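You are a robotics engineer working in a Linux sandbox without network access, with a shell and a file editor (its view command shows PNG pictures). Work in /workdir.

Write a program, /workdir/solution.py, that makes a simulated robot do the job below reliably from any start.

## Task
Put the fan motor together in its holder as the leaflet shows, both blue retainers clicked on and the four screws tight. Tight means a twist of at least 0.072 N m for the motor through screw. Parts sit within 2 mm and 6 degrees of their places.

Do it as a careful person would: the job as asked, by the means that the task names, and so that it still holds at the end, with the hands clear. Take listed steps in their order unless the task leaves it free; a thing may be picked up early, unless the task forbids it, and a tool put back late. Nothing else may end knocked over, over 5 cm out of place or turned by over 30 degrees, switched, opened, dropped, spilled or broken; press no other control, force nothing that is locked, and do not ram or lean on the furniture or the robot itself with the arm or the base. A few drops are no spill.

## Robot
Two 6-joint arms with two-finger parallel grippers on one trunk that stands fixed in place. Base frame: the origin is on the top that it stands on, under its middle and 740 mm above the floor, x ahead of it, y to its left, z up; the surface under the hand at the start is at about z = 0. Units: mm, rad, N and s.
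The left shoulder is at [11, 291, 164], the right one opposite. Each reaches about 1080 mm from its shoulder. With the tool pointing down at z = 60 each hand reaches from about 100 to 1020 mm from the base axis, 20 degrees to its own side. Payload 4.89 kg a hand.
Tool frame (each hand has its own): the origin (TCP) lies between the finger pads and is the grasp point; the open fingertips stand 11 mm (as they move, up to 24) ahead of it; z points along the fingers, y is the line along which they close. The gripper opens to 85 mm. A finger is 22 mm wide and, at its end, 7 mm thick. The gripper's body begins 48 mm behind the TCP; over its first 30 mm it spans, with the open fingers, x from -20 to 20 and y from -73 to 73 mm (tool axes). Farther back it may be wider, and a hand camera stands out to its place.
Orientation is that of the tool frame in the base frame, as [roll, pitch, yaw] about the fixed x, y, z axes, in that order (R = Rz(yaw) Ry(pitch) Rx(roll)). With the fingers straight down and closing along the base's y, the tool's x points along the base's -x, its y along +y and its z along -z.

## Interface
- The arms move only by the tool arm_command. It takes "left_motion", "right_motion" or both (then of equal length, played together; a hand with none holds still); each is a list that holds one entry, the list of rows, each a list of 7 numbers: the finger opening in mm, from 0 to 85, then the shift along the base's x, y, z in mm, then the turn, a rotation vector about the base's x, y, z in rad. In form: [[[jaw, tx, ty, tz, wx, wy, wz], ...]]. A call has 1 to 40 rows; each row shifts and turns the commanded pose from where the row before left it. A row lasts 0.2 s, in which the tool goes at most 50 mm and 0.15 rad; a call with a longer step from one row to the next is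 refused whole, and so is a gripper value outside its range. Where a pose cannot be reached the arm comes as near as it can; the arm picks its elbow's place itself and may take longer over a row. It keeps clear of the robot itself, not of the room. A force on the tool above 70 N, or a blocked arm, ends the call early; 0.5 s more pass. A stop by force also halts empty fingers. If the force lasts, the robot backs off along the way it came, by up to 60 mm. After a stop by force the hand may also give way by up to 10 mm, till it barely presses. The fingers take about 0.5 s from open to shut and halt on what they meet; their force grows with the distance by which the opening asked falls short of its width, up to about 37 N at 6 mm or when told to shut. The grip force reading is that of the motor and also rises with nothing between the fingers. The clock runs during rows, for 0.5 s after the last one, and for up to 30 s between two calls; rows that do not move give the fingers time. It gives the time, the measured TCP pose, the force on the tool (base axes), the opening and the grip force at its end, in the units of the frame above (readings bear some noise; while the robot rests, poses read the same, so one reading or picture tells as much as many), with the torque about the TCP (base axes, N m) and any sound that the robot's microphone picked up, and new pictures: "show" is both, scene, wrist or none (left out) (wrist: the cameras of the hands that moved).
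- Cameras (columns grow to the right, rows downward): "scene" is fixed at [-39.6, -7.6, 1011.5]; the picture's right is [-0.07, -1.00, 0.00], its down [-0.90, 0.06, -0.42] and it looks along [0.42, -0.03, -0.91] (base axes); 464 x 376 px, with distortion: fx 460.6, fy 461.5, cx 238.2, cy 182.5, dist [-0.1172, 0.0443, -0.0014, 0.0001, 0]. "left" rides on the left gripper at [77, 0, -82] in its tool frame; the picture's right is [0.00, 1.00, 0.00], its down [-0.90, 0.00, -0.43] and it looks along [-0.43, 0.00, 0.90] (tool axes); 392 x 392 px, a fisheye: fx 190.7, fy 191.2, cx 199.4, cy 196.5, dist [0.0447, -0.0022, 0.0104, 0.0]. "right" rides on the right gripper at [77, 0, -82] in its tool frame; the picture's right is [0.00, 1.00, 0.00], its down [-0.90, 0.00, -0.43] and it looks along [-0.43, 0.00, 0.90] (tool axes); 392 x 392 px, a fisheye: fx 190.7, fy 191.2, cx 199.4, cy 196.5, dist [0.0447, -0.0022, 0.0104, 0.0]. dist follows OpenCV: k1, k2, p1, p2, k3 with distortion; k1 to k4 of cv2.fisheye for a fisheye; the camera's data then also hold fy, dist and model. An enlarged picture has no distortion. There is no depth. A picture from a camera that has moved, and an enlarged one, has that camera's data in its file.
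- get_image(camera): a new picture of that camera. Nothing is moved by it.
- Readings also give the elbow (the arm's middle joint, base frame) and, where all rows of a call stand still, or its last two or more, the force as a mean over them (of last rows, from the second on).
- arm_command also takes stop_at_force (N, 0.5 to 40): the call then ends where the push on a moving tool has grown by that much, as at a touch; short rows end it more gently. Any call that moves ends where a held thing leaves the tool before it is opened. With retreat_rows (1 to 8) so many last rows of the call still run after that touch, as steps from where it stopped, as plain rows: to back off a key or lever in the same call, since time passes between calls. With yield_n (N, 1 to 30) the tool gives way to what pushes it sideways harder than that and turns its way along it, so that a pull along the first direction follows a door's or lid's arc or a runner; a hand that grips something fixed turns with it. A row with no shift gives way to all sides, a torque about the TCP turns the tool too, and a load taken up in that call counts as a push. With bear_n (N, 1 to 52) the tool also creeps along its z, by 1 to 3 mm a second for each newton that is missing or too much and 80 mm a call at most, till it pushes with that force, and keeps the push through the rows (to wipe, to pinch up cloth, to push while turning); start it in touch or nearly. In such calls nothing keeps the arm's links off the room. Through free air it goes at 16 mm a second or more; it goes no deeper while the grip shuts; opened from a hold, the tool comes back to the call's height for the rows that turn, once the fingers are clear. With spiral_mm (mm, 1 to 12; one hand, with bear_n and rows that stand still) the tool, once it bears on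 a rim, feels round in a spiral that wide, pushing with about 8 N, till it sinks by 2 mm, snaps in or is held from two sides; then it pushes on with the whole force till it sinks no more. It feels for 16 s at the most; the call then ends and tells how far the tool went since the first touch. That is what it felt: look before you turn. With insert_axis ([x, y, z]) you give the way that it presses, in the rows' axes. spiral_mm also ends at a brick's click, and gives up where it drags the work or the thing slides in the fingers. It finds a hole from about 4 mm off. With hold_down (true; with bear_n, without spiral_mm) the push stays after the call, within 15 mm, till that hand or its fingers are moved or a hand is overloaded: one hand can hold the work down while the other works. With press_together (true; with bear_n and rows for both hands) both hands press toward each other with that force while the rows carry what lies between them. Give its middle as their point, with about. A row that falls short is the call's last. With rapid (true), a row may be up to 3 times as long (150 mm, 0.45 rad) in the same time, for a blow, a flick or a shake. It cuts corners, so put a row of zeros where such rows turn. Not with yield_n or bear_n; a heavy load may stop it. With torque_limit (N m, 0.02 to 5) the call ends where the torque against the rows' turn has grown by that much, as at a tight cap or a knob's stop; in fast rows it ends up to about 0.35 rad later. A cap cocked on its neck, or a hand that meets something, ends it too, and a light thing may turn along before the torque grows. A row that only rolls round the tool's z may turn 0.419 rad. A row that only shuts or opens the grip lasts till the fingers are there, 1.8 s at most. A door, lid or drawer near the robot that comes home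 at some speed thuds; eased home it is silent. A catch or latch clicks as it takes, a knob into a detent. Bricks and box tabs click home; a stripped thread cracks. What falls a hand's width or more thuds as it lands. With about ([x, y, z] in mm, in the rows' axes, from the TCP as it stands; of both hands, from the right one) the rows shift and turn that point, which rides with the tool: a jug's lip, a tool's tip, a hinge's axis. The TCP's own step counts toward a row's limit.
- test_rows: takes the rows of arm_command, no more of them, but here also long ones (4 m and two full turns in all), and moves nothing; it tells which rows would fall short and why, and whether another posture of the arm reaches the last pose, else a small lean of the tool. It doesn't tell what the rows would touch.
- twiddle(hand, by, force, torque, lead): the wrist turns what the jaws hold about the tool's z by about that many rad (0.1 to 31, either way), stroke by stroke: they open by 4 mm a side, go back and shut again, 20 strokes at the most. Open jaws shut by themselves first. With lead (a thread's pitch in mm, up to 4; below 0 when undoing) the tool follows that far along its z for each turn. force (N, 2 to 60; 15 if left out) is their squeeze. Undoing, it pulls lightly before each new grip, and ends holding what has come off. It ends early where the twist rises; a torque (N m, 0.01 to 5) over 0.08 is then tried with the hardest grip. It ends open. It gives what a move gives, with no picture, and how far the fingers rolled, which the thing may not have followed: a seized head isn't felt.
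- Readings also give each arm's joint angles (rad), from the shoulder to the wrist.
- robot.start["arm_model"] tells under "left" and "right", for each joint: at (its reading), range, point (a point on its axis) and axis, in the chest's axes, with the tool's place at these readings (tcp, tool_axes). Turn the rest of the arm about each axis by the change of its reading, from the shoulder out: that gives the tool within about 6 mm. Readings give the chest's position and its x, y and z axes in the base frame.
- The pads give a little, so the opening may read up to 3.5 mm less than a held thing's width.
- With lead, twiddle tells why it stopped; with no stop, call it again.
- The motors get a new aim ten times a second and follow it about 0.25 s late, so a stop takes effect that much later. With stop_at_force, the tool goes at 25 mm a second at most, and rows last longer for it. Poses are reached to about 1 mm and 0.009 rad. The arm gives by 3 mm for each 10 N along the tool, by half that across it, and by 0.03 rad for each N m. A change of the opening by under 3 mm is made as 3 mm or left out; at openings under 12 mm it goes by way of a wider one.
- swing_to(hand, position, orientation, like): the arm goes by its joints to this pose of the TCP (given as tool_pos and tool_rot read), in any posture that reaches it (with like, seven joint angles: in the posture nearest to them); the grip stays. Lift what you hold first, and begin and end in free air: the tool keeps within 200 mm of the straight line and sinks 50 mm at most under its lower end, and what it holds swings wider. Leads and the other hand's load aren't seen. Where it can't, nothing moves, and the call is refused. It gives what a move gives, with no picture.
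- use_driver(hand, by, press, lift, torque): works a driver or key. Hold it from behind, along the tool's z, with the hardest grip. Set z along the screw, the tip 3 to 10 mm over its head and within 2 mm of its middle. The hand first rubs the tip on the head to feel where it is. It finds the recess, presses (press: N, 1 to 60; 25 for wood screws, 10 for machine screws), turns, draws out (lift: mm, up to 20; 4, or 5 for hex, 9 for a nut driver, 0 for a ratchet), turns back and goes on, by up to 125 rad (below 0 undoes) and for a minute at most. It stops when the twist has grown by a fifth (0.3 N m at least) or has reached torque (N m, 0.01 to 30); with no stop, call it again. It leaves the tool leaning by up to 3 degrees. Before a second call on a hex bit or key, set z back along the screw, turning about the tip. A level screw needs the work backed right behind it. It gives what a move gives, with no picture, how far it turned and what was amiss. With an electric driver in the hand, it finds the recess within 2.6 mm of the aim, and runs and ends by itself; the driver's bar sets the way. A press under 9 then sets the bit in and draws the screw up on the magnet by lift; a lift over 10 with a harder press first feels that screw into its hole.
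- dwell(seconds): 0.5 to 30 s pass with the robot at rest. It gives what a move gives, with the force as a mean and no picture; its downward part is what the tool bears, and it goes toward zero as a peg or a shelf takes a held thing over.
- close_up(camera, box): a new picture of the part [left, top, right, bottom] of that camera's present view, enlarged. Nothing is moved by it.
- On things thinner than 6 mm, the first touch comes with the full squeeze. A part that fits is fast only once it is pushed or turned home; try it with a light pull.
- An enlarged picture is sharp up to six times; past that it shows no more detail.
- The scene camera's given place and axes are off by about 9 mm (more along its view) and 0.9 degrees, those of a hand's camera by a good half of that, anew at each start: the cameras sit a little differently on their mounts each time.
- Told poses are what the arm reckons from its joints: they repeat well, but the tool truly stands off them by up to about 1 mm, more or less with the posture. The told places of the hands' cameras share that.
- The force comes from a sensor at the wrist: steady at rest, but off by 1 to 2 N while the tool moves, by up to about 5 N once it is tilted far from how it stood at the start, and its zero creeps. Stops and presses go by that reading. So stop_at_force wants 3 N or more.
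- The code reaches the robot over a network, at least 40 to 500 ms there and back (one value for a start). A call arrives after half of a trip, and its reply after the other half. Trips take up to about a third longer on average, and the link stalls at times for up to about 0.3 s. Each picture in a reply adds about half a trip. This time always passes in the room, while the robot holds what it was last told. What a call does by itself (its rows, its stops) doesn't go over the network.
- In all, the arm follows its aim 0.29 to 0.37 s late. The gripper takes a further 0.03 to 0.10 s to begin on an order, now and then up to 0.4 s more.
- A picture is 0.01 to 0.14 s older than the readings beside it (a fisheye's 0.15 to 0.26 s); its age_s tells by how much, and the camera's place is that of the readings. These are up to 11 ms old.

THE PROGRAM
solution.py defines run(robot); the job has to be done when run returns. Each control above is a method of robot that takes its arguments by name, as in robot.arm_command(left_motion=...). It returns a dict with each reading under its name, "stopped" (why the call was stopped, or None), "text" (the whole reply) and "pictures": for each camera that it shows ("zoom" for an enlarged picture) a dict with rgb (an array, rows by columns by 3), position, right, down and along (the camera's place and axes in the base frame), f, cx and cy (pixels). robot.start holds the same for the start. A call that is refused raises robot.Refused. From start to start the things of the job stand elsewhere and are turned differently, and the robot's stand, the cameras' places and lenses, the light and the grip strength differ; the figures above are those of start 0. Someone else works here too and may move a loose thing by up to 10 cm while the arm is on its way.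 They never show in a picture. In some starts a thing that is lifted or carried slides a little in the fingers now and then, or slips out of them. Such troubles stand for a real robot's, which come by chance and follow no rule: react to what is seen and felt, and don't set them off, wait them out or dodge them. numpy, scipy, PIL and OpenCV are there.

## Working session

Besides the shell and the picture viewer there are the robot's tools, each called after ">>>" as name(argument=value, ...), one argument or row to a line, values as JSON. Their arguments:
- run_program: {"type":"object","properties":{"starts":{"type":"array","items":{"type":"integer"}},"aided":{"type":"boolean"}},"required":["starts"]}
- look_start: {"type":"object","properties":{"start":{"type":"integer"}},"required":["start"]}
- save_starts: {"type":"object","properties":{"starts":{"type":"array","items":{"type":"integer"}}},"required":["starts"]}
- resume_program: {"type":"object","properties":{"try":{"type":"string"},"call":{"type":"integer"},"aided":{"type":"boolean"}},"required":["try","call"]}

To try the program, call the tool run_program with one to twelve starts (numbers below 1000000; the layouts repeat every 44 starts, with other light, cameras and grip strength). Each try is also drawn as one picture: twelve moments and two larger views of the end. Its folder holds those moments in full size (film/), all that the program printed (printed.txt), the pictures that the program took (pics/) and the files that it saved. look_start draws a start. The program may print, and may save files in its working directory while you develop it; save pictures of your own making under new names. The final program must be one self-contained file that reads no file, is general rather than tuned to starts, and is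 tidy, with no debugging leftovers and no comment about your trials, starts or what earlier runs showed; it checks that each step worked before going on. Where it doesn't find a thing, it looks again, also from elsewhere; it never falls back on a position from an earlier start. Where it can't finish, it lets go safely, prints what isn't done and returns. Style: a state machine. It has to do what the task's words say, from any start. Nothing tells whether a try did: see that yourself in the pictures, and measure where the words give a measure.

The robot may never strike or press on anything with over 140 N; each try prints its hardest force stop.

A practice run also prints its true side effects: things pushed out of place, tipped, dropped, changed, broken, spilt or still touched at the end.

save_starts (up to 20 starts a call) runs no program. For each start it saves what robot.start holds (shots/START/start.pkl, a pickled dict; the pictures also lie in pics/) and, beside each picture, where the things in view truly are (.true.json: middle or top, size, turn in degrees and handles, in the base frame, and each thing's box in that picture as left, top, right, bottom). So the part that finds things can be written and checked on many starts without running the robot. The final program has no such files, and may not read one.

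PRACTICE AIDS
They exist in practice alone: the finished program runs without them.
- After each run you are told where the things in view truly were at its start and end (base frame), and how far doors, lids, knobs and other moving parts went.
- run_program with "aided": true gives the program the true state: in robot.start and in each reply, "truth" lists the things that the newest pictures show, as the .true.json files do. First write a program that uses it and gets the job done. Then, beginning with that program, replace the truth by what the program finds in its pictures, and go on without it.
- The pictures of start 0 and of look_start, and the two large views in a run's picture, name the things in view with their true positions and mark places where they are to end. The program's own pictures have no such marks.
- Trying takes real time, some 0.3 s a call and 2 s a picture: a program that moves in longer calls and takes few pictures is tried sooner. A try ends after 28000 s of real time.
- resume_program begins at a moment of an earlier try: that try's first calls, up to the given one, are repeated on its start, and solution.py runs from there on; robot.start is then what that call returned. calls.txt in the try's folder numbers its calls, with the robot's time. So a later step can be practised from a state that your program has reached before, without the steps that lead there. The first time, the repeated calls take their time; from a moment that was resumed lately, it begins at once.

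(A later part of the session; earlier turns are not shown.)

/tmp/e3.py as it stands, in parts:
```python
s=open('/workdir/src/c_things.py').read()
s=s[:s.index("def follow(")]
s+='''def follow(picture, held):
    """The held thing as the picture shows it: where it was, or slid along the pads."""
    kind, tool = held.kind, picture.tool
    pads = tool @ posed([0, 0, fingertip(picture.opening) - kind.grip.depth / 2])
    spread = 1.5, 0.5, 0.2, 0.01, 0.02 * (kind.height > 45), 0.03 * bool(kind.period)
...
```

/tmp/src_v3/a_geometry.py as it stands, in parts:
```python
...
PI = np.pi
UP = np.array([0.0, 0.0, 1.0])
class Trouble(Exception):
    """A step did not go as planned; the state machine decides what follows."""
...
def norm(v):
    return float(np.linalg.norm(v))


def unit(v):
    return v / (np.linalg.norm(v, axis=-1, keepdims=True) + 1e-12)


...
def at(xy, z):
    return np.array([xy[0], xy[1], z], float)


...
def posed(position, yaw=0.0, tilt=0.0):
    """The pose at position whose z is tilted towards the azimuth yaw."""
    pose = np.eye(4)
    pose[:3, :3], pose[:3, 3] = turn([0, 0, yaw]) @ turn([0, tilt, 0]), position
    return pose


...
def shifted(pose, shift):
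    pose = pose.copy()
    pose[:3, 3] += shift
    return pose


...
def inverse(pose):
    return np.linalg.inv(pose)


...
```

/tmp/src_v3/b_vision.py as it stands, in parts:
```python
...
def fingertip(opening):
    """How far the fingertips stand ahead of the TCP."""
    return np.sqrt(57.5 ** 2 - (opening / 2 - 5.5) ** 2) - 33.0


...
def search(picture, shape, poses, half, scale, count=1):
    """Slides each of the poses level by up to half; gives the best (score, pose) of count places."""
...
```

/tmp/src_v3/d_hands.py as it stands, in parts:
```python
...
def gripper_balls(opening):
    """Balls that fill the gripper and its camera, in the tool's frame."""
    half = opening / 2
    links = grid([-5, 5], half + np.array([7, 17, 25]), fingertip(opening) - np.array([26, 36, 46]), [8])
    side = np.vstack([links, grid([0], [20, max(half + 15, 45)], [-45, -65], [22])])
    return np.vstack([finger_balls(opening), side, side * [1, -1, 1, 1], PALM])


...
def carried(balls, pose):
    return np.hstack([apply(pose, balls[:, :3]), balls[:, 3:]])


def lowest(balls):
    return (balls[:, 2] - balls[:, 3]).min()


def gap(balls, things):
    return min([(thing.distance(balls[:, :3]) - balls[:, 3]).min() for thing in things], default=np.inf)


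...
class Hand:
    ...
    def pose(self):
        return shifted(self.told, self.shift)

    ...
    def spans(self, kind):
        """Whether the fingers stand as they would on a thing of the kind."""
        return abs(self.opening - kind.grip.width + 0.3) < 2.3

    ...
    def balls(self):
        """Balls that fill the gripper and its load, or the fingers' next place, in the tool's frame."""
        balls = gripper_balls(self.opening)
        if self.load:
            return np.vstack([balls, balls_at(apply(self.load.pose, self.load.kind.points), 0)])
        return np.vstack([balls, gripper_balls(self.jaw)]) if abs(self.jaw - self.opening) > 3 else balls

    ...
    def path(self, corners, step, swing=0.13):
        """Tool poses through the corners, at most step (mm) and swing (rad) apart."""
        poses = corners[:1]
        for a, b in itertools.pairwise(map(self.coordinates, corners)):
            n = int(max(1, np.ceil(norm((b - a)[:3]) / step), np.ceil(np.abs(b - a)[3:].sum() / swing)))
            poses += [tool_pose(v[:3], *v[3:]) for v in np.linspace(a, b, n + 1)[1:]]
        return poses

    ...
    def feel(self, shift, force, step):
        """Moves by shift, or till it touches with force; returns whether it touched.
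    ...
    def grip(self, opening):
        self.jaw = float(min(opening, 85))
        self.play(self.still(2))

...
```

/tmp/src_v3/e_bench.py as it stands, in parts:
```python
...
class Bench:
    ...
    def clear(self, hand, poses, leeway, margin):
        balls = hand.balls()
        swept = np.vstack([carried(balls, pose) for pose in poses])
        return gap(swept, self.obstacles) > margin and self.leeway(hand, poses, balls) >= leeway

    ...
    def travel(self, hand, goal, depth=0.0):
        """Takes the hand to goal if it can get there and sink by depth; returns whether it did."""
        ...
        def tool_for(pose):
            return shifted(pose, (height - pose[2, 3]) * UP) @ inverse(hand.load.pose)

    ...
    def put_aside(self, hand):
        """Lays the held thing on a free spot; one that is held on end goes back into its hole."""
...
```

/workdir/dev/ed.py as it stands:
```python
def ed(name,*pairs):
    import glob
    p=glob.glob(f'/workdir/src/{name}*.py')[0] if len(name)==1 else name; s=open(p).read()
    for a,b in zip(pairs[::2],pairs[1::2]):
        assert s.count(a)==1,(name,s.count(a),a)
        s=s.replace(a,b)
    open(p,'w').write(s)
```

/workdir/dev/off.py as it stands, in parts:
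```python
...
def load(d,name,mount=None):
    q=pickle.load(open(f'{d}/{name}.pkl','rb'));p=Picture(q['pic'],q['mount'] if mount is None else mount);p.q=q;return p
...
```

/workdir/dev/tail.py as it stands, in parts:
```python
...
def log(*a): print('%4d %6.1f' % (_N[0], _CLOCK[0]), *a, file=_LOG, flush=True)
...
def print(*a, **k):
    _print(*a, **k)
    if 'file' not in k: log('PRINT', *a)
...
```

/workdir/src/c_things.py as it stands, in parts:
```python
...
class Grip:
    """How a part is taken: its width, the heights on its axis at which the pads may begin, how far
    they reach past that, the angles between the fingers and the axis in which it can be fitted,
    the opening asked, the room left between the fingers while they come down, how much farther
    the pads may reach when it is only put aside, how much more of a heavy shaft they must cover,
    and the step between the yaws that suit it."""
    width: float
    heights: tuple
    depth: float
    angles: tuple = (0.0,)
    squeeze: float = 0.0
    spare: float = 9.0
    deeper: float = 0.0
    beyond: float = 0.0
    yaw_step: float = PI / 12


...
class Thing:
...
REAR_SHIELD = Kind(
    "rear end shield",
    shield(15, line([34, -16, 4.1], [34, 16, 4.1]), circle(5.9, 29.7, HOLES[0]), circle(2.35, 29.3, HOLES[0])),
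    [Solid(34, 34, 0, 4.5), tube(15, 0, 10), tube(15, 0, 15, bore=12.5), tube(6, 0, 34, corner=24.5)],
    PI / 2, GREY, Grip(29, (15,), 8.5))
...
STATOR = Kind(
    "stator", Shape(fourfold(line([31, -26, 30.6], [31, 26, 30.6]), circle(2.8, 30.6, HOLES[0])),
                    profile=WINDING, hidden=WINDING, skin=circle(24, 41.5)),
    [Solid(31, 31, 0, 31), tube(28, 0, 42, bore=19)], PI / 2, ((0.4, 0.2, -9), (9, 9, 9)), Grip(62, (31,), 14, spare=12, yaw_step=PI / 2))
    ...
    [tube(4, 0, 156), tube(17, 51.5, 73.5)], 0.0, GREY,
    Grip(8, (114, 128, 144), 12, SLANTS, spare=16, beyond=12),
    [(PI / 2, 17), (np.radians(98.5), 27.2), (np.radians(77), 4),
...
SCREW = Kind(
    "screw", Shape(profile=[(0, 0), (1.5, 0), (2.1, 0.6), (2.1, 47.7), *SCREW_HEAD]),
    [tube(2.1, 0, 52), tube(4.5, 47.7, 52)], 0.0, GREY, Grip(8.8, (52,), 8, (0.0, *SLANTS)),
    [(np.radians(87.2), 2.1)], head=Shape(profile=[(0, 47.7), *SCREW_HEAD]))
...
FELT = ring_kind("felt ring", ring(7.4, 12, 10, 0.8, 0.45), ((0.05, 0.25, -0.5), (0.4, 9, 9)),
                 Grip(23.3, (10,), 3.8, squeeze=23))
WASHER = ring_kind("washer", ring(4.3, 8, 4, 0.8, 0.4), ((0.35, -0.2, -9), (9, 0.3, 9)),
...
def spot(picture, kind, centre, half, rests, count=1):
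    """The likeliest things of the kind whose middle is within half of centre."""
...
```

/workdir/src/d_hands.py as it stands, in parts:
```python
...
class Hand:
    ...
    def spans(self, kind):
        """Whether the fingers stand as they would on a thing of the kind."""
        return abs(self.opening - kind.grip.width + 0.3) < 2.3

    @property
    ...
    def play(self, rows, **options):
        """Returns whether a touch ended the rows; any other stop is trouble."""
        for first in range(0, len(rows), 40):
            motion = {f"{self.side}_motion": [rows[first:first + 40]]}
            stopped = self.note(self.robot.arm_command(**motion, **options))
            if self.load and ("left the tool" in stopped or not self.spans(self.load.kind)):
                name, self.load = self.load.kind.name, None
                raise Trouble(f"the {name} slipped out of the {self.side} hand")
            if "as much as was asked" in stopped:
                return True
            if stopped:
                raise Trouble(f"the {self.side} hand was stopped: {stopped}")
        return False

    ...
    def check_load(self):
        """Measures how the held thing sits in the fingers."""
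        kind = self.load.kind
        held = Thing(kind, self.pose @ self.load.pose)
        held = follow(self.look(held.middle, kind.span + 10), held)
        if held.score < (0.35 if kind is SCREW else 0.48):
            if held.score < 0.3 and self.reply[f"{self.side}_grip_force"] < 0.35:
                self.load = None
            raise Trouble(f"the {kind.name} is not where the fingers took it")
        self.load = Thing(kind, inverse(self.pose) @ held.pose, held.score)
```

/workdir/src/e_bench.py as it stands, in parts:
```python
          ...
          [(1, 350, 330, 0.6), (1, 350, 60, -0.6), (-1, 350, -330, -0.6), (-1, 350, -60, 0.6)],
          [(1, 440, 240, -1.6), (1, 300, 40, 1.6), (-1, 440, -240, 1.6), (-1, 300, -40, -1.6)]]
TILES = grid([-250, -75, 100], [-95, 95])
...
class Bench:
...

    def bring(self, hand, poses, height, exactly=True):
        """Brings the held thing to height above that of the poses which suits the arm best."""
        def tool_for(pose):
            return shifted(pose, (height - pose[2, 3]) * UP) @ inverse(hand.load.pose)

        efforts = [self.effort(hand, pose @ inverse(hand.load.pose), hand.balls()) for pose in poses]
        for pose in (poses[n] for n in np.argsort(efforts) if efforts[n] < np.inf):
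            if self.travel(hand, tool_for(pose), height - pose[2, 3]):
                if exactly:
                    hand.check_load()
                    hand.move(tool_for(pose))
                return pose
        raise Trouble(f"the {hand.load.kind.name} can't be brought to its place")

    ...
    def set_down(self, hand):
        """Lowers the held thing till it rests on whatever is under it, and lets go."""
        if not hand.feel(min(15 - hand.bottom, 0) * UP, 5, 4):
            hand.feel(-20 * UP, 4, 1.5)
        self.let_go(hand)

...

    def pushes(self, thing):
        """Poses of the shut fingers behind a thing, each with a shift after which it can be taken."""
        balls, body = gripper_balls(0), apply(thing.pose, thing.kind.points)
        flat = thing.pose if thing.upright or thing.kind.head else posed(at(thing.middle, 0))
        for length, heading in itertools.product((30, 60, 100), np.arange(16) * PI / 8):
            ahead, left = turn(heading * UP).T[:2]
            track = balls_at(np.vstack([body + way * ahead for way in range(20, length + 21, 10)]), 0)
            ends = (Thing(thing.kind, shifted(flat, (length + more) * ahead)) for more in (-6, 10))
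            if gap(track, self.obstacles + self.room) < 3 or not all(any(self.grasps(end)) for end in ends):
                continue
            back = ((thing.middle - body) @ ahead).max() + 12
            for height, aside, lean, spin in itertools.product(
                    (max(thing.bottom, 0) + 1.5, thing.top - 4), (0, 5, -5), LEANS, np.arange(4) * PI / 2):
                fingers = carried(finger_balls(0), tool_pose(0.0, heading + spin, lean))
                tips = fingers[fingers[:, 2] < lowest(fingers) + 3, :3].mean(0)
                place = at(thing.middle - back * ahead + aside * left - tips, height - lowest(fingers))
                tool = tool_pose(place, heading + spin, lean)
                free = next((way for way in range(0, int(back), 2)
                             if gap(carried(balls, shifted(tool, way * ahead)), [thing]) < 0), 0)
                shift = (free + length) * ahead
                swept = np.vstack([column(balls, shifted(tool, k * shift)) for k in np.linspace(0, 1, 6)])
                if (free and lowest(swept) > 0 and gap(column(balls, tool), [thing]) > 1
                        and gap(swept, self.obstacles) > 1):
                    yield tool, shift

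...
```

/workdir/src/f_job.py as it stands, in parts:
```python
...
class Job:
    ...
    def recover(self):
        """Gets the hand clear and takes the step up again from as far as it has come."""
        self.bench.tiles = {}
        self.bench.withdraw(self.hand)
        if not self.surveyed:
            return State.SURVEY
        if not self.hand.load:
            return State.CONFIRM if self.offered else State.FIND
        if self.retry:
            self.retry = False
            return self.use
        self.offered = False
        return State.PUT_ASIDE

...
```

View /workdir/t.png

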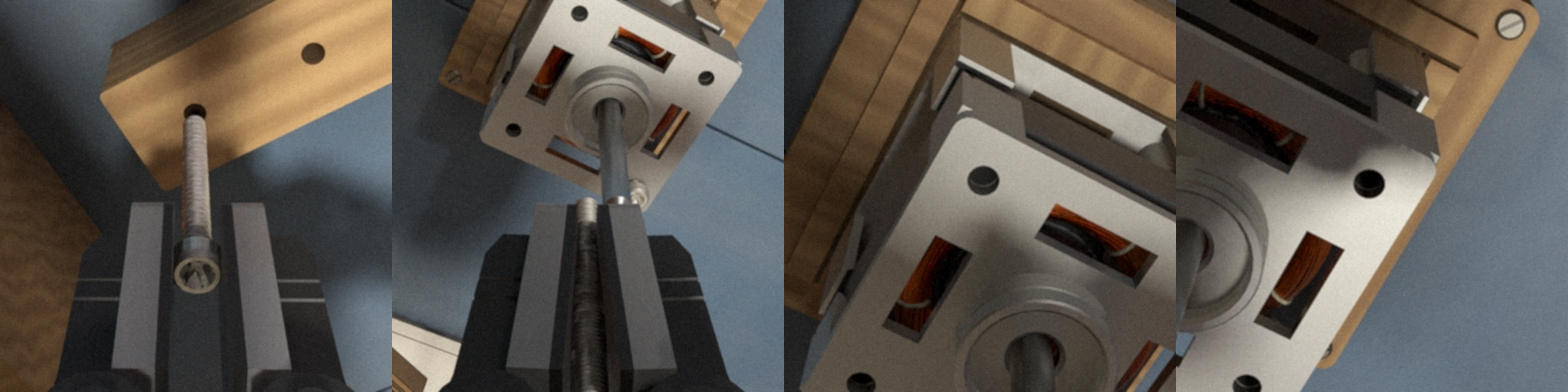

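```bash
cd /workdir && n=$(grep "PRINT" runs/028_start89/log.txt | head -1 | awk '{print $1}'); W=175 ./lg 028_start89 $((n-9)) $((n+1)) a | grep -v "test\|measure" | cut -c1-5,13-175 | sed 's/  */ /g'; for k in 2 3 5; do n=$(grep "PRINT" runs/028_start89/log.txt | sed -n ${k}p | awk '{print $1}'); echo; W=175 ./lg 028_start89 $((n-4)) $((n+1)) a | grep -v "test\|measure\|STATE" | cut -c1-5,13-175 | sed 's/  */ /g'; done
```

```text
 683 sighted bush foot [268.66 -24.81 105.55] mid [268.68 -24.8 111.55] yaw 0.1 tilt 0.2 sc 0.59 miss [-1.24 0.86 -0.45] | TRUE [269.0, -24.0, 112.0] yaw -164.0 tilt 
 683 == STATE FIND 16 felt ring cpu 121
 683 == STATE PICK 16 felt ring cpu 121
 685 . arm r 16 [ 83.7 -55.7 86.1] [165. 15.] F [-0.4 -0.3 1. ] w 31.9 g 0.1 
 685 grasp right [ 84.1 -56.36 26.47] [165. 15.] held [ 3.18 0. 26.55] INDIRECT
 686 examined felt ring foot [ 80.55 -55.36 0. ] mid [ 80.55 -55.36 5. ] yaw 0.0 tilt 0.0 sc 0.83 | TRUE [81.0, -55.0, 5.0] yaw -65.0 tilt 0 z [0.0, 10.0] d=[-0.4
 688 . arm r 8 [ 84.8 -56.3 86.3] [165. 15.] F [-0.6 0.2 0.8] w 31.9 g 0.0 
 688 grasp right [ 84.22 -56.34 26.47] [165. 15.] held [ 3.18 0. 26.55] INDIRECT
 689 . arm r 11 {'stop_at_force': 5} [ 84. -57.1 36.3] [165. 15.] F [-0.2 -0.6 0.6] w 31.9 g 0.0 
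 690 . arm r 2 [ 84.4 -55.7 36.4] [165. 15.] F [-0.2 -0.8 0.7] w 31.9 g 0.1 
 691 . arm r 16 {'stop_at_force': 4} [ 84.5 -55.3 25.3] [165. 15.] F [ 0. -0.2 1.5] w 31.9 g 0.1 TOUCH 
 692 . arm r 2 [ 84.6 -55.7 26. ] [165. 15.] F [-0.5 -0.5 0.9] w 22.5 g 6.6 the held thing left the tool 
 692 == STATE RECOVER 16 felt ring cpu 162
 693 . arm r 2 [ 84.6 -55.7 26. ] [165. 15.] F [-0.4 -0.6 0. ] w 30.9 g 0.1 

 700 . arm r 10 {'stop_at_force': 5} [ 84. -56.9 36. ] [165. 15.] F [0. 0.2 0.8] w 30.9 g 0.1 
 701 . arm r 2 [ 84.5 -56. 36.2] [165. 15.] F [0. 0. 0.6] w 30.9 g 0.0 
 702 . arm r 16 {'stop_at_force': 4} [ 83.9 -55.4 25.4] [165. 15.] F [-0.2 -0.5 0.4] w 30.9 g 0.1 TOUCH 
 703 . arm r 2 [ 84.3 -55.4 26.2] [165. 15.] F [ 0. -0.6 4.6] w 21.2 g 31.7 
 704 . arm r 7 [ 84.2 -55.8 45.7] [165. 15.] F [ 0. -0.5 -0.1] w 22.5 g 7.7 the held thing left the tool 
 704 PRINT pick: the felt ring slipped out of the right hand
 705 . arm r 2 [ 84.2 -55.8 45.9] [165. 15.] F [-0.3 -0.1 0.3] w 30.9 g 0.2 

 711 . arm r 8 [ 83.7 -57.1 85.6] [165. 15.] F [-0.1 -0.4 0.1] w 30.9 g 0.0 
 711 grasp right [ 83.86 -56.39 26.47] [165. 15.] held [ 3.18 0. 26.55] INDIRECT
 712 . arm r 10 {'stop_at_force': 5} [ 83.9 -56.4 36.5] [165. 15.] F [-0.4 -0.4 1.3] w 30.9 g 0.1 
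 713 . arm r 16 {'stop_at_force': 4} [ 84.1 -55.9 25.4] [165. 15.] F [ 0.2 -0.3 1.2] w 30.9 g 0.0 TOUCH 
 714 . arm r 2 [ 84.1 -55.3 26.2] [165. 15.] F [-0.8 -0.6 4.3] w 20.4 g 29.2 
 714 PRINT pick: the fingers did not close on the felt ring
 715 . arm r 2 [ 84.2 -55.6 26. ] [165. 15.] F [-0.4 -0.8 0. ] w 28.8 g 0.0 the held thing left the tool 

 722 . arm r 8 [ 83.9 -56.3 86.7] [165. 15.] F [-0.5 -1.1 0.3] w 32.8 g 0.0 
 722 grasp right [ 83.7 -55.8 26.47] [165. 15.] held [ 3.18 0. 26.55] INDIRECT
 723 . arm r 11 {'stop_at_force': 5} [ 83.8 -56.4 35.5] [165. 15.] F [-0.5 -0.1 0.6] w 32.8 g 0.1 
 724 . arm r 15 {'stop_at_force': 4} [ 84.2 -55.9 25.2] [165. 15.] F [-0.5 0. 1. ] w 32.8 g 0.0 TOUCH 
 725 . arm r 2 [ 83.7 -56.1 26.1] [165. 15.] F [-1.2 -3.1 9.6] w 20.8 g 30.6 the held thing left the tool 
 726 . arm r 2 [ 83.6 -56.3 26.1] [165. 15.] F [-0.8 -0.4 0.3] w 28.8 g 0.0 
```

```bash
cd /workdir && grep "PRINT\|sighted\|STATE PUT" runs/028_start56/log.txt | grep -v "not done" | sed 's/ foot \[[^]]*\] mid / /; s/  */ /g' | cut -c1-150 | tail -22; grep "^ *\(9[0-9][0-9]\|1[0-9][0-9][0-9]\) .*arm" runs/028_start56/log.txt | awk '{print}' | grep -n "thud\|click\|snap" | cut -c1-160 | head
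```

```text
 161 353.3 PRINT confirm: the bush does not sit in its place
 217 458.4 sighted bush [319.89 -25.66 46.56] yaw -0.1 tilt 0.0 sc 0.83 miss [-0.07 -0.81 0.56] | TRUE [321.0, -25.0, 46.0] yaw -86.0 tilt 0 z [40.0, 
 246 518.9 sighted felt ring [319.47 -24.98 45.09] yaw -0.1 tilt 0.2 sc 0.71 miss [-0.49 -0.13 0.09] | TRUE [320.0, -25.0, 45.0] yaw 42.0 tilt 0 z [40
 257 558.1 PRINT pick: the retainer slipped out of the left hand
 265 573.7 PRINT pick: the retainer is no longer where it was seen
 322 677.6 sighted retainer [319.86 -24.91 51.92] yaw -0.1 tilt 0.3 sc 0.76 miss [-0.1 -0.06 0.42] | TRUE [320.0, -24.0, 52.0] yaw 140.0 tilt 0 z [46.
 344 717.3 sighted retainer [319.87 -24.67 50.68] yaw -0.1 tilt 0.4 sc 0.78 miss [-0.09 0.18 -0.82] | TRUE [320.0, -25.0, 51.0] yaw 140.0 tilt 0 z [45
 371 780.0 sighted washer [320.2 -25. 56.1] yaw -0.1 tilt 0.4 sc 0.85 miss [ 0.24 -0.15 -0.4 ] | TRUE [320.0, -25.0, 56.0] yaw -88.0 tilt 0 z [54.0, 5
 398 836.7 sighted stator [319.42 -24.5 70.45] yaw 0.1 tilt 0.1 sc 0.87 miss [-0.54 0.35 0.45] | TRUE [320.0, -24.0, 70.0] yaw 0.0 tilt 0 z [49.0, 91.
 410 865.2 PRINT pick: the rotor slipped out of the left hand
 534 1078.0 PRINT place: the rotor does not go into its place
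 639 1243.7 PRINT place: the rotor does not go into its place
 640 1246.0 == STATE PUT_ASIDE 6 rotor cpu 97
 659 1290.7 PRINT pick: the fingers met something at the rotor
 672 1314.9 PRINT pick: the fingers met something at the rotor
 791 1514.4 PRINT place: the rotor does not go into its place
 893 1676.7 PRINT place: the rotor does not go into its place
 894 1679.1 == STATE PUT_ASIDE 6 rotor cpu 110
1005 1879.4 PRINT place: the rotor does not go into its place
1098 2029.5 PRINT place: the rotor does not go into its place
1099 2031.9 == STATE PUT_ASIDE 6 rotor cpu 115
1227 2255.3 PRINT place: the rotor does not go into its place
```

```bash
cd /workdir && python - <<'EOF'
import re,glob
for d in sorted(glob.glob('runs/02[578]_*')):
    L=open(d+'/log.txt').read().split('\n')
    for i,l in enumerate(L):
        m=re.search(r'PRINT (\w+): the (.*) slipped',l)
        if not m: continue
        mv=[x for x in L[:i] if '. arm' in x][-1]
        g=[x for x in L[:i] if ' grasp ' in x][-1]
        tg=float(g.split()[1]); 
        P=lambda s: re.search(r'\[([^]]*)\]',s.split('}')[-1])[1].split()
        nxt=[x for x in L[i:] if m[2] in x and 'TRUE' in x and ('examined' in x or 'seek' in x or 'sighted' in x)][:1]
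        print(d[5:],m[1],m[2][:8],'from',[round(float(v)) for v in P(g)],'at',[round(float(v)) for v in P(mv)],'rows',mv.split()[5],'->',nxt and re.search(r'TRUE (\[[^]]*\]) yaw \S+ (tilt \d+)',nxt[0]).groups())
EOF
grep -h -A1 "arm [lr] 2 .* w 2[23]\.[0-9] g" runs/028_start{93,98,61,63,60}/log.txt | grep "arm" | sed 's/.* w /w /' | head -24 | tr '\n' ';'; n=$(grep "felt ring does not sit" runs/028_start60/log.txt | head -1 | awk '{print $1}'); echo; W=200 ./lg 028_start60 $((n-24)) $((n+30)) a | grep -v "test\|measure\|STATE\|nominal\|arm . [0-9][0-9]  " | cut -c1-5,13-200 | sed 's/  */ /g; s/ foot \[[^]]*\] mid / /'
```

```text
025_start47 put_aside front en from [223, 311, 50] at [240, 181, 59] rows 14 -> []
025_start55 pick front en from [283, 409, 50] at [284, 409, 83] rows 5 -> ('[289.0, 421.0, 18.0]', 'tilt 0')
025_start59 pick front en from [81, 101, 51] at [82, 100, 84] rows 5 -> ('[78.0, 103.0, 18.0]', 'tilt 0')
027_start9 put_aside rotor from [353, 289, 39] at [187, -24, 216] rows 40 -> ('[197.0, -19.0, 17.0]', 'tilt 90')
028_start47 place stator from [343, 108, 36] at [335, 93, 134] rows 13 -> ('[322.0, 93.0, 21.0]', 'tilt 0')
028_start47 pick rotor from [315, -123, 29] at [315, -124, 72] rows 7 -> ('[353.0, -68.0, 17.0]', 'tilt 90')
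028_start56 place bush from [461, -25, 31] at [352, -24, 108] rows 12 -> ('[389.0, -25.0, 6.0]', 'tilt 0')
028_start56 pick retainer from [518, -298, 27] at [520, -298, 77] rows 7 -> ('[545.0, -291.0, 5.0]', 'tilt 0')
028_start56 pick rotor from [395, 68, 34] at [396, 68, 87] rows 7 -> ('[343.0, 74.0, 17.0]', 'tilt 90')
028_start60 place front en from [225, 387, 50] at [225, 387, 244] rows 23 -> ('[185.0, 545.0, 18.0]', 'tilt 180')
028_start89 pick felt rin from [84, -56, 26] at [84, -56, 46] rows 7 -> ('[81.0, -55.0, 5.0]', 'tilt 0')
028_start9 pick rear end from [469, -98, 30] at [469, -99, 83] rows 7 -> ('[468.0, -100.0, 17.0]', 'tilt 0')
028_start93 place front en from [240, 332, 50] at [240, 332, 178] rows 21 -> ('[186.0, 333.0, 18.0]', 'tilt 0')
w 23.3 g 0.2   ;w 23.3 g 0.0   ;w 22.8 g 0.1   ;w 22.8 g 0.0   ;w 23.5 g 0.8   ;w 23.5 g 1.5   ;w 23.5 g 1.0   ;w 23.5 g 1.1   ;w 23.5 g 0.4   ;w 23.5 g 2.0   ;w 22.8 g 0.0   ;w 22.8 g 0.1   ;w 23.5 g 0.0   ;w 23.5 g 0.1   ;w 22.3 g 0.1   ;w 22.3 g 0.1   ;w 22.8 g 0.1   ;w 22.8 g 0.1   ;w 22.8 g 0.1   ;w 22.8 g 0.0   ;w 23.3 g 1.4   ;w 23.3 g 1.6   ;w 23.3 g 1.8   ;w 23.3 g 1.5   ;
 187 load left in tool [-0.27 0.32 30.87] felt ring [321.25 75.41 84.13] yaw 90.2 tilt 0.5 sc 0.78 | TRUE [321.0, 75.0, 84.0] yaw 20.0 tilt 1 z [79.0, 90.0] d
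 188 . arm l 2 [320.4 74.6 110.2] [90. 0.] F [0.7 0. 0.8] w 23.2 g 1.8 
 189 . arm l 6 {'stop_at_force': 5} [320.6 74. 87.1] [90. 0.] F [0.5 0.1 0.7] w 23.2 g 1.6 
 190 . arm l 2 [321.3 75. 85.3] [90. 0.] F [0.3 0. 0.9] w 23.2 g 2.2 
 191 . arm l 2 [320.5 73.9 85. ] [90. 0.] F [ 0.5 -0.1 0.3] w 23.2 g 2.2 
 192 . arm l 2 [320.5 73.9 85. ] [90. 0.] F [0.7 0.1 0.3] w 23.2 g 1.9 
 193 . arm l 2 [320.5 75.3 86.1] [90. 0.] F [ 0.1 -0.6 0.5] w 23.2 g 2.2 
 194 . arm l 2 [321.4 74.2 85.3] [90. 0.] F [-0.2 0.1 0.6] w 23.2 g 1.6 
 195 . arm l 13 {'stop_at_force': 5} [320.9 74.1 70.7] [90. 0.] F [-2. -0.6 2.7] w 23.2 g 2.0 
 195 lowered foot [320.63 74.62 39.83] home [320.54 75. 40. ]
 196 . arm l 2 [320.8 74. 69.8] [90. 0.] F [-0.1 -0.1 0.6] w 32.5 g 0.0 
 197 . arm l 4 [320.5 74.5 107.1] [90. 0.] F [0.4 0.2 0.3] w 32.5 g 0.1 
 199 . arm l 8 [321.4 74.4 109.1] [90. 0.] F [0.1 0.1 0.3] w 32.5 g 0.0 
 203 . arm l 4 [320.9 74.5 108.9] [-180. -0.] F [ 0.4 -0.2 0.6] w 32.5 g 0.0 
 204 sighted felt ring [320.23 75.03 47.23] yaw 0.3 tilt 0.6 sc 0.61 miss [-0.32 0.03 2.23] | TRUE [321.0, 75.0, 48.0] yaw 24.0 tilt 7 z [41.0, 55.0] d=[-0.7
 210 locate felt ring ['0.68 t0 a0 [321. 75. 47.]', '0.73 t19 a160 [322. 74. 48.]', '0.68 t0 a0 [321. 75. 47.]']
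 210 seek felt ring [320.24 75.08 30. ] -> felt ring [318.12 76.35 56.37] yaw 0.0 tilt 0.0 sc 0.49 | TRUE [321.0, 75.0, 48.0] yaw 24.0 tilt 7 z [41.0, 55.0]
 210 PRINT confirm: the felt ring does not sit in its place
 212 grasp left [318.12 76.35 81.74] [-0. 0.] held [ 0. 0. 30.37] 
 216 locate felt ring ['0.64 t0 a0 [320. 75. 48.]', '0.62 t0 a0 [320. 75. 48.]', '0.47 t29 a-159 [318. 76. 50.]']
 216 examined felt ring [320.41 74.93 48.13] yaw 0.0 tilt 0.0 sc 0.49 | TRUE [321.0, 75.0, 48.0] yaw 24.0 tilt 7 z [41.0, 55.0] d=[-0.59 -0.07 0.13]
 218 grasp left [320.41 74.93 73.5 ] [-0. 0.] held [ 0. 0. 30.37] 
 219 examined felt ring [319.73 75.04 48.13] yaw 0.0 tilt 0.0 sc 0.49 | TRUE [321.0, 75.0, 48.0] yaw 24.0 tilt 7 z [41.0, 55.0] d=[-1.27 0.04 0.13]
 221 . arm l 8 [319.8 75.1 102.8] [ 0. -0.] F [ 0.4 -0.1 0.6] w 31.9 g 0.1 
 221 grasp left [319.73 75.04 73.5 ] [-0. 0.] held [ 0. 0. 30.37] 
 222 . arm l 4 {'stop_at_force': 5} [320. 74.6 82.6] [ 0. -0.] F [ 0.1 -0.3 0.9] w 31.9 g 0.0 
 223 . arm l 7 {'stop_at_force': 4} [320.2 74.3 73.6] [ 0. -0.] F [ 0.2 -0.1 0.7] w 31.9 g 0.0 
 224 . arm l 2 [320.2 74.3 73.6] [ 0. -0.] F [0.1 0.1 1.2] w 23.2 g 0.9 
 225 . arm l 4 [319.9 74.2 102.5] [ 0. -0.] F [ 0.6 -0.3 0.1] w 23.2 g 1.6 
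 226 follow 0.40 [ 0.06 -0.01 30.46]
 226 load left in tool [ 0.47 0. 30.47] felt ring [319.25 74.48 77.04] yaw 0.1 tilt 0.5 sc 1.00 | TRUE [321.0, 74.0, 77.0] yaw 24.0 tilt 8 z [69.0, 84.0] d=
 226 PRINT pick: the felt ring is not where the fingers took it
 227 . arm l 2 [320. 74.3 114.8] [ 0. -0.] F [ 0.1 -0.2 0.5] w 23.2 g 2.2 
 229 . arm l 8 [320.7 74.5 109.4] [0. 0.] F [ 0.5 -0.1 0.7] w 23.2 g 1.4 
 230 follow 0.38 [ 0.39 0.23 30.48]
 230 load left in tool [ 0.47 0. 30.47] felt ring [320.33 74.55 83.93] yaw 0.1 tilt 0.4 sc 1.00 | TRUE [322.0, 74.0, 84.0] yaw 24.0 tilt 8 z [76.0, 91.0] d=
 230 PRINT place: the felt ring is not where the fingers took it
 231 . arm l 2 [320.7 74.6 114.6] [0. 0.] F [ 0.3 -0.4 0.5] w 23.2 g 1.1 
 234 . arm l 10 {'stop_at_force': 5} [200.8 80.4 45.9] [45. -0.] F [ 0.5 -0.1 0.9] w 23.2 g 1.7 
 235 . arm l 14 {'stop_at_force': 4} [201. 80.7 26.6] [45. -0.] F [ 0.4 -0.1 0.9] w 23.2 g 1.4 
 236 . arm l 2 [201. 80.7 26.5] [45. -0.] F [0.1 0.1 0.6] w 32.5 g 0.0 
 237 . arm l 5 [200.7 80.8 83.6] [45. -0.] F [ 0.5 -0.1 0.5] w 32.5 g 0.1 
 239 . arm l 8 [200. 79.7 84.7] [45. -0.] F [ 0.5 -0.3 0.4] w 32.5 g 0.0 
 239 grasp left [200. 80. 30.37] [45. 0.] held [ 0. 0. 30.37] 
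 240 examined felt ring [201.41 81.5 5. ] yaw 45.0 tilt 0.0 sc 1.00 | TRUE [201.0, 81.0, 5.0] yaw 70.0 tilt 0 z [0.0, 10.0] d=[0.41 0.5 0. ]
```

```bash
cd /workdir && export OMP_NUM_THREADS=1 && cat > /tmp/a.py <<'EOF'
exec(open('/workdir/dev/lab.py').read())
st=[Thing(STATOR,posed([0,0,49])),Thing(REAR_SHIELD,posed([0,0,30]))]
for h in (100,106,114):
    for ang in (30,45,60):
        r=[]
        for off in (0,4,-4,7,-7):
            tip=fingertip(8)
            held=posed([-off,0,tip-12],0,np.radians(ang)-PI)@posed(-h*UP)
            tool=posed([0,0,8])@inverse(held)
            r.append(gap(carried(np.vstack([gripper_balls(8),gripper_balls(24)]),tool),st))
        print(h,ang,np.round(r,1))
EOF
python /tmp/a.py; python - <<'EOF'
exec(open('/workdir/dev/ed.py').read())
ed('c','''    the pads may reach when it is only put aside, how much more of a heavy shaft they must cover,
    and the step between the yaws that suit it."""''','''    the pads may reach when it is only put aside, how much more of a heavy shaft they must cover,
    how far it gives, and the step between the yaws that suit it."""''',
'''    beyond: float = 0.0
''','''    beyond: float = 0.0
    give: float = 2.6
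''','Grip(23.3, (10,), 3.8, squeeze=23))','Grip(23.3, (10,), 3.8, squeeze=23, give=4.5))',
'(114, 128, 144)','(114, 106, 122)')
ed('d','''        return abs(self.opening - kind.grip.width + 0.3) < 2.3
''','''        return -kind.grip.give < self.opening - kind.grip.width < 2

    @property
    def slack(self):
        """Whether the fingers press on nothing."""
        return self.reply[f"{self.side}_grip_force"] < 0.35
''',
'''            if self.load and ("left the tool" in stopped or not self.spans(self.load.kind)):
                name, self.load = self.load.kind.name, None
                raise Trouble(f"the {name} slipped out of the {self.side} hand")
            if "as much as was asked" in stopped:
                return True
''','''            eased = "left the tool" in stopped    # also said when a soft thing springs back
            if self.load and (eased and self.slack or not self.spans(self.load.kind)):
                name, self.load = self.load.kind.name, None
                raise Trouble(f"the {name} slipped out of the {self.side} hand")
            if eased or "as much as was asked" in stopped:
                return not eased
''',
'''(0.35 if kind is SCREW else 0.48):
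            if held.score < 0.3 and self.reply[f"{self.side}_grip_force"] < 0.35:
''','''(0.39 if kind is SCREW else 0.48):
            if held.score < 0.3 and self.slack:
''')
ed('e','''        if not hand.feel(min(15 - hand.bottom, 0) * UP, 5, 4):
            hand.feel(-20 * UP, 4, 1.5)
''','''        if not hand.feel(min(15 - hand.bottom, 0) * UP, 5, 4):
            hand.feel(-(hand.tips + 4) * UP, 4, 1.5)
''',
'''    def bring(self, hand, poses, height, exactly=True):
''','''    def draw_near(self, hand, tool):
        """Carries the load low over the table to just short of that pose, so that it can't fall far."""
        way = at((hand.pose - tool)[:2, 3], 0)
        near = shifted(tool, 140 * unit(way))
        sink = lowest(carried(hand.balls(), near)) - max(hand.bottom, 55)
        near = shifted(near, -sink * UP)
        if norm(way) > 170 and sink > 30 and self.clear(hand, hand.path([near, shifted(near, sink * UP)], 20), 8, 14):
            self.travel(hand, near)

    def bring(self, hand, poses, height, exactly=True):
''',
'''            if self.travel(hand, tool_for(pose), height - pose[2, 3]):
''','''            self.draw_near(hand, tool_for(pose))
            if self.travel(hand, tool_for(pose), height - pose[2, 3]):
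''',
'''    def pushes(self, thing):
''','''    def empty(self, hand):
        """Shuts the fingers; whatever has stuck between them is left on a free spot."""
        hand.grip(0)
        if hand.opening > 2.5:
            unknown = replace(STATOR, name="stuck thing", grip=Grip(hand.opening, (31,), 14, spare=40))
            hand.load = Thing(unknown, posed([0, 0, 65], 0, PI))
            self.put_aside(hand)
            self.things.pop()

    def pushes(self, thing):
''',
'''          [(1, 440, 240, -1.6), (1, 300, 40, 1.6), (-1, 440, -240, 1.6), (-1, 300, -40, -1.6)]]''',
'''          [(1, 440, 240, -1.6), (1, 300, 40, 1.6), (-1, 440, -240, 1.6), (-1, 300, -40, -1.6)],
          [(1, 400, 450, 0.3), (-1, 400, -450, -0.3)]]''')
ed('f','''        if not self.hand.load:
            return''','''        if not self.hand.load:
            self.bench.empty(self.hand)
            return''')
EOF
```

```text
100 30 [ 1.8 -0.2  3.8 -1.7  5.3]
100 45 [ 1.4 -0.7  4.2 -1.   6.3]
100 60 [ 2.  -0.6  5.5 -0.7  8.1]
106 30 [ 7.8  5.8  9.8  4.3 11.3]
106 45 [ 7.4  4.6 10.2  2.4 12.3]
106 60 [ 8.   4.6 11.5  2.  14.1]
114 30 [15.8 13.8 17.8 12.3 19.3]
114 45 [15.4 12.6 18.2 10.4 20.3]
114 60 [16.  12.6 19.5 10.  22.1]
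```

```bash
cd /workdir && ./build.sh && wc -l src/*.py solution.py && python -c "import ast;ast.parse(open('solution.py').read())" && cat build.sh && cat dev/tail.py
```

```text
1806 solution.py
   167 src/a_geometry.py
   183 src/b_vision.py
   296 src/c_things.py
   279 src/d_hands.py
   526 src/e_bench.py
   257 src/f_job.py
  1806 solution.py
  3514 total
#!/bin/sh
cd /workdir
if [ "$1" = final ]; then cat src/[a-z]_*.py > solution.py; else cat src/[a-z]_*.py dev/tail.py > solution.py; fi
python -m py_compile solution.py && wc -l solution.py


# ======================================================== development only
import pickle as _pickle, time as _time, traceback as _tb, sys as _sys
np.set_printoptions(precision=2, suppress=True, linewidth=220)
_LOG = open('log.txt', 'w'); _META = []; _N = [0]; _JOB = [None]; _TRUTH = {}; _CLOCK = [0.0]
_NAME = {'rear end shield': REAR_SHIELD, 'wound stator': STATOR, 'front end shield': FRONT_SHIELD, 'motor rotor': ROTOR, 'black spacer sleeve': SLEEVE,
         'oil felt ring': FELT, 'bronze bush': BUSH, 'red thrust washer': WASHER, 'blue bearing retainer': RETAINER, 'motor through screw': SCREW}
def log(*a): print('%4d %6.1f' % (_N[0], _CLOCK[0]), *a, file=_LOG, flush=True)
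def _show(t):
    p = t.pose
    return '%s foot %s mid %s yaw %.1f tilt %.1f sc %.2f' % (t.kind.name, p[:3, 3], t.middle, np.degrees(yaw_of(p)), np.degrees(tilt_of(p)), t.score)
def _true(kind, point):
    c = [t for t in _TRUTH.get('now', []) if _NAME.get(t['name']) is kind or (kind is DRIVER and 'driver' in t['name'])]
    if not c: return ''
    t = min(c, key=lambda t: norm(np.subtract(t['centre'], point)))
    return '| TRUE %s yaw %s tilt %s z %s d=%s' % (t['centre'], t.get('yaw'), t.get('tilt'), t.get('foot_top_z'), np.subtract(point, t['centre']))
def _rot(e): return Rotation.from_euler('xyz', e).as_matrix()
class _Robot:
    def __init__(s, r): s._r = r; s.start = r.start; s.Refused = r.Refused
    def __getattr__(s, name):
        f = getattr(s._r, name)
        def call(**k):
            _N[0] += 1
            try: r = f(**k)
            except s.Refused as e:
                log('  REFUSED', name, e); raise
            _CLOCK[0] = r.get('clock', _CLOCK[0])
            if name == 'close_up': _TRUTH['now'] = r.get('truth', [])
            elif name == 'test_rows':
                if 'short' in r['text']: log('  test', r['text'][:5], r['text'].split('(')[1][:150])
            else:
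                side = k.get('hand') or ('left' if 'left_motion' in k else 'right')
                why = (r['stopped'] or '').replace('the force on the tool changed by as much as was asked', 'TOUCH').split('; the commanded')[0].split('): ', 1)[-1]
                log('   .', name[:3], side[0], len(k.get(side + '_motion', [[]])[0]), {a: b for a, b in k.items() if 'motion' not in a} or '', np.array(r[side + '_tool_pos']), np.degrees(yaw_and_lean(_rot(r[side + '_tool_rot']))).round(), 'F', np.array(r[side + '_ft_force']),
                    'w', r[side + '_gripper_width'], 'g', r[side + '_grip_force'], why, r.get('heard') or '', r.get('turned') or '')
                if name == 'use_driver': log('   text', [l for l in r['text'].split('\n') if not any(q in l for q in ('tool_', '_force', 'torque:', 'gripper_w', 'joint', 'elbow', 'chest', 'clock'))])
            return r
        return call
def _wrap(owner, name, after=None, before=None):
    f = getattr(owner, name)
    def g(*a, **k):
        if before: before(*a, **k)
        try: r = f(*a, **k)
        except Trouble as e:
            if after and name in ('check_load',): after(None, *a, **k)
            raise
        if after: after(r, *a, **k)
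        return r
    setattr(owner, name, g)
def _look(p, h, point, radius):
    _META.append(dict(n=_N[0], side=h.side, told=h.told, opening=h.opening, mount=h.mount, bias=h.bias, shift=h.shift, point=np.array(point), radius=radius, who=_sys._getframe(2).f_code.co_name,
                      load=h.load and (h.load.kind.name, h.load.pose), truth=_TRUTH['now'], step=_JOB[0].done))
    _pickle.dump(_META, open('meta.pkl', 'wb'))
_wrap(Hand, 'look', _look)
_wrap(Hand, 'calibrate', lambda r, h, *a: log('calibrated', h.side, h.mount[:3, 3], Rotation.from_matrix(h.mount[:3, :3]).as_rotvec() * 1000, 'bias', h.bias, 'holder', r[:2, 3], np.degrees(yaw_of(r))))
_follow = follow
def follow(p, held):
    t = _follow(p, held)
    if t.score < 0.5: log('  follow', '%.2f' % t.score, (inverse(p.tool) @ t.pose)[:3, 3])
    return t
def _load(r, h):
    if not h.load: return log('load gone')
    t = Thing(h.load.kind, h.pose @ h.load.pose, h.load.score)
    log('load', h.side, 'in tool', h.load.pose[:3, 3], _show(t), _true(t.kind, t.middle))
_wrap(Hand, 'check_load', _load, lambda h: log('  nominal', h.load.pose[:3, 3]))
_wrap(Bench, 'add', lambda r, b, t: log('found', _show(t)))
_wrap(Bench, 'seek', lambda r, b, k, p, *a: log('seek', k.name, p, '->', r and _show(r), _true(k, p if r is None else r.middle)))
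_wrap(Bench, 'find_leaflet', lambda r, b: log('leaflet', [_show(t) for t in b.known(LEAFLET)]))
_wrap(Bench, 'examine', lambda r, b, h, t, a: log('examined', _show(t), _true(t.kind, t.middle)))
_wrap(Bench, 'approach', lambda r, b, t: log('grasp', r.hand.side, r.tool[:3, 3], np.degrees(yaw_and_lean(r.tool)), 'held', r.held[:3, 3], '' if r.direct else 'INDIRECT'))
_wrap(Bench, 'lower', lambda r, b, h, e, home: log('lowered foot', h.foot, 'home', home))
_wrap(Job, 'sight', lambda r, j, k, p: log('sighted', _show(r), 'miss', r.middle - Thing(k, p).middle, _true(k, r.middle)))
_locate = locate
def locate(pictures, kind, *a):
    r = _locate(pictures, kind, *a)
    log('  locate', kind.name, ['%.2f t%.0f a%.0f %s' % (t.score, np.degrees(tilt_of(t.pose)), np.degrees(np.arctan2(t.pose[1, 2], t.pose[0, 2])), t.middle.round()) for t in r[:3]])
    return r
_measure = measure
def measure(pictures, kind, *a):
    t = _measure(pictures, kind, *a)
    log('  measure', kind.name, '%.2f' % t.score, 'tint', pictures[0].tint(kind.shape, t.pose))
    return t
for _s in State:
    def _b(j, _s=_s):
        log('== STATE', _s.name, j.done, STEPS[j.done].kind.name if j.done < len(STEPS) else '', 'cpu %.0f' % _time.process_time())
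        _pickle.dump(dict(state=_s.name, done=j.done, hand=j.hand.outward, things=[(t.kind.name, t.pose) for t in j.bench.things], stack=[(t.kind.name, t.pose) for t in j.bench.stack]), open('state_%d.pkl' % _N[0], 'wb'))
    _wrap(Job, _s.name.lower(), None, _b)
_print = print
def print(*a, **k):
    _print(*a, **k)
    if 'file' not in k: log('PRINT', *a)
def run(robot):
    job = _JOB[0] = Job(_Robot(robot))
    try: job.run()
    except Exception:
        log(_tb.format_exc()); raise
    log('END done', job.done, 'cpu %.0f' % _time.process_time())
```

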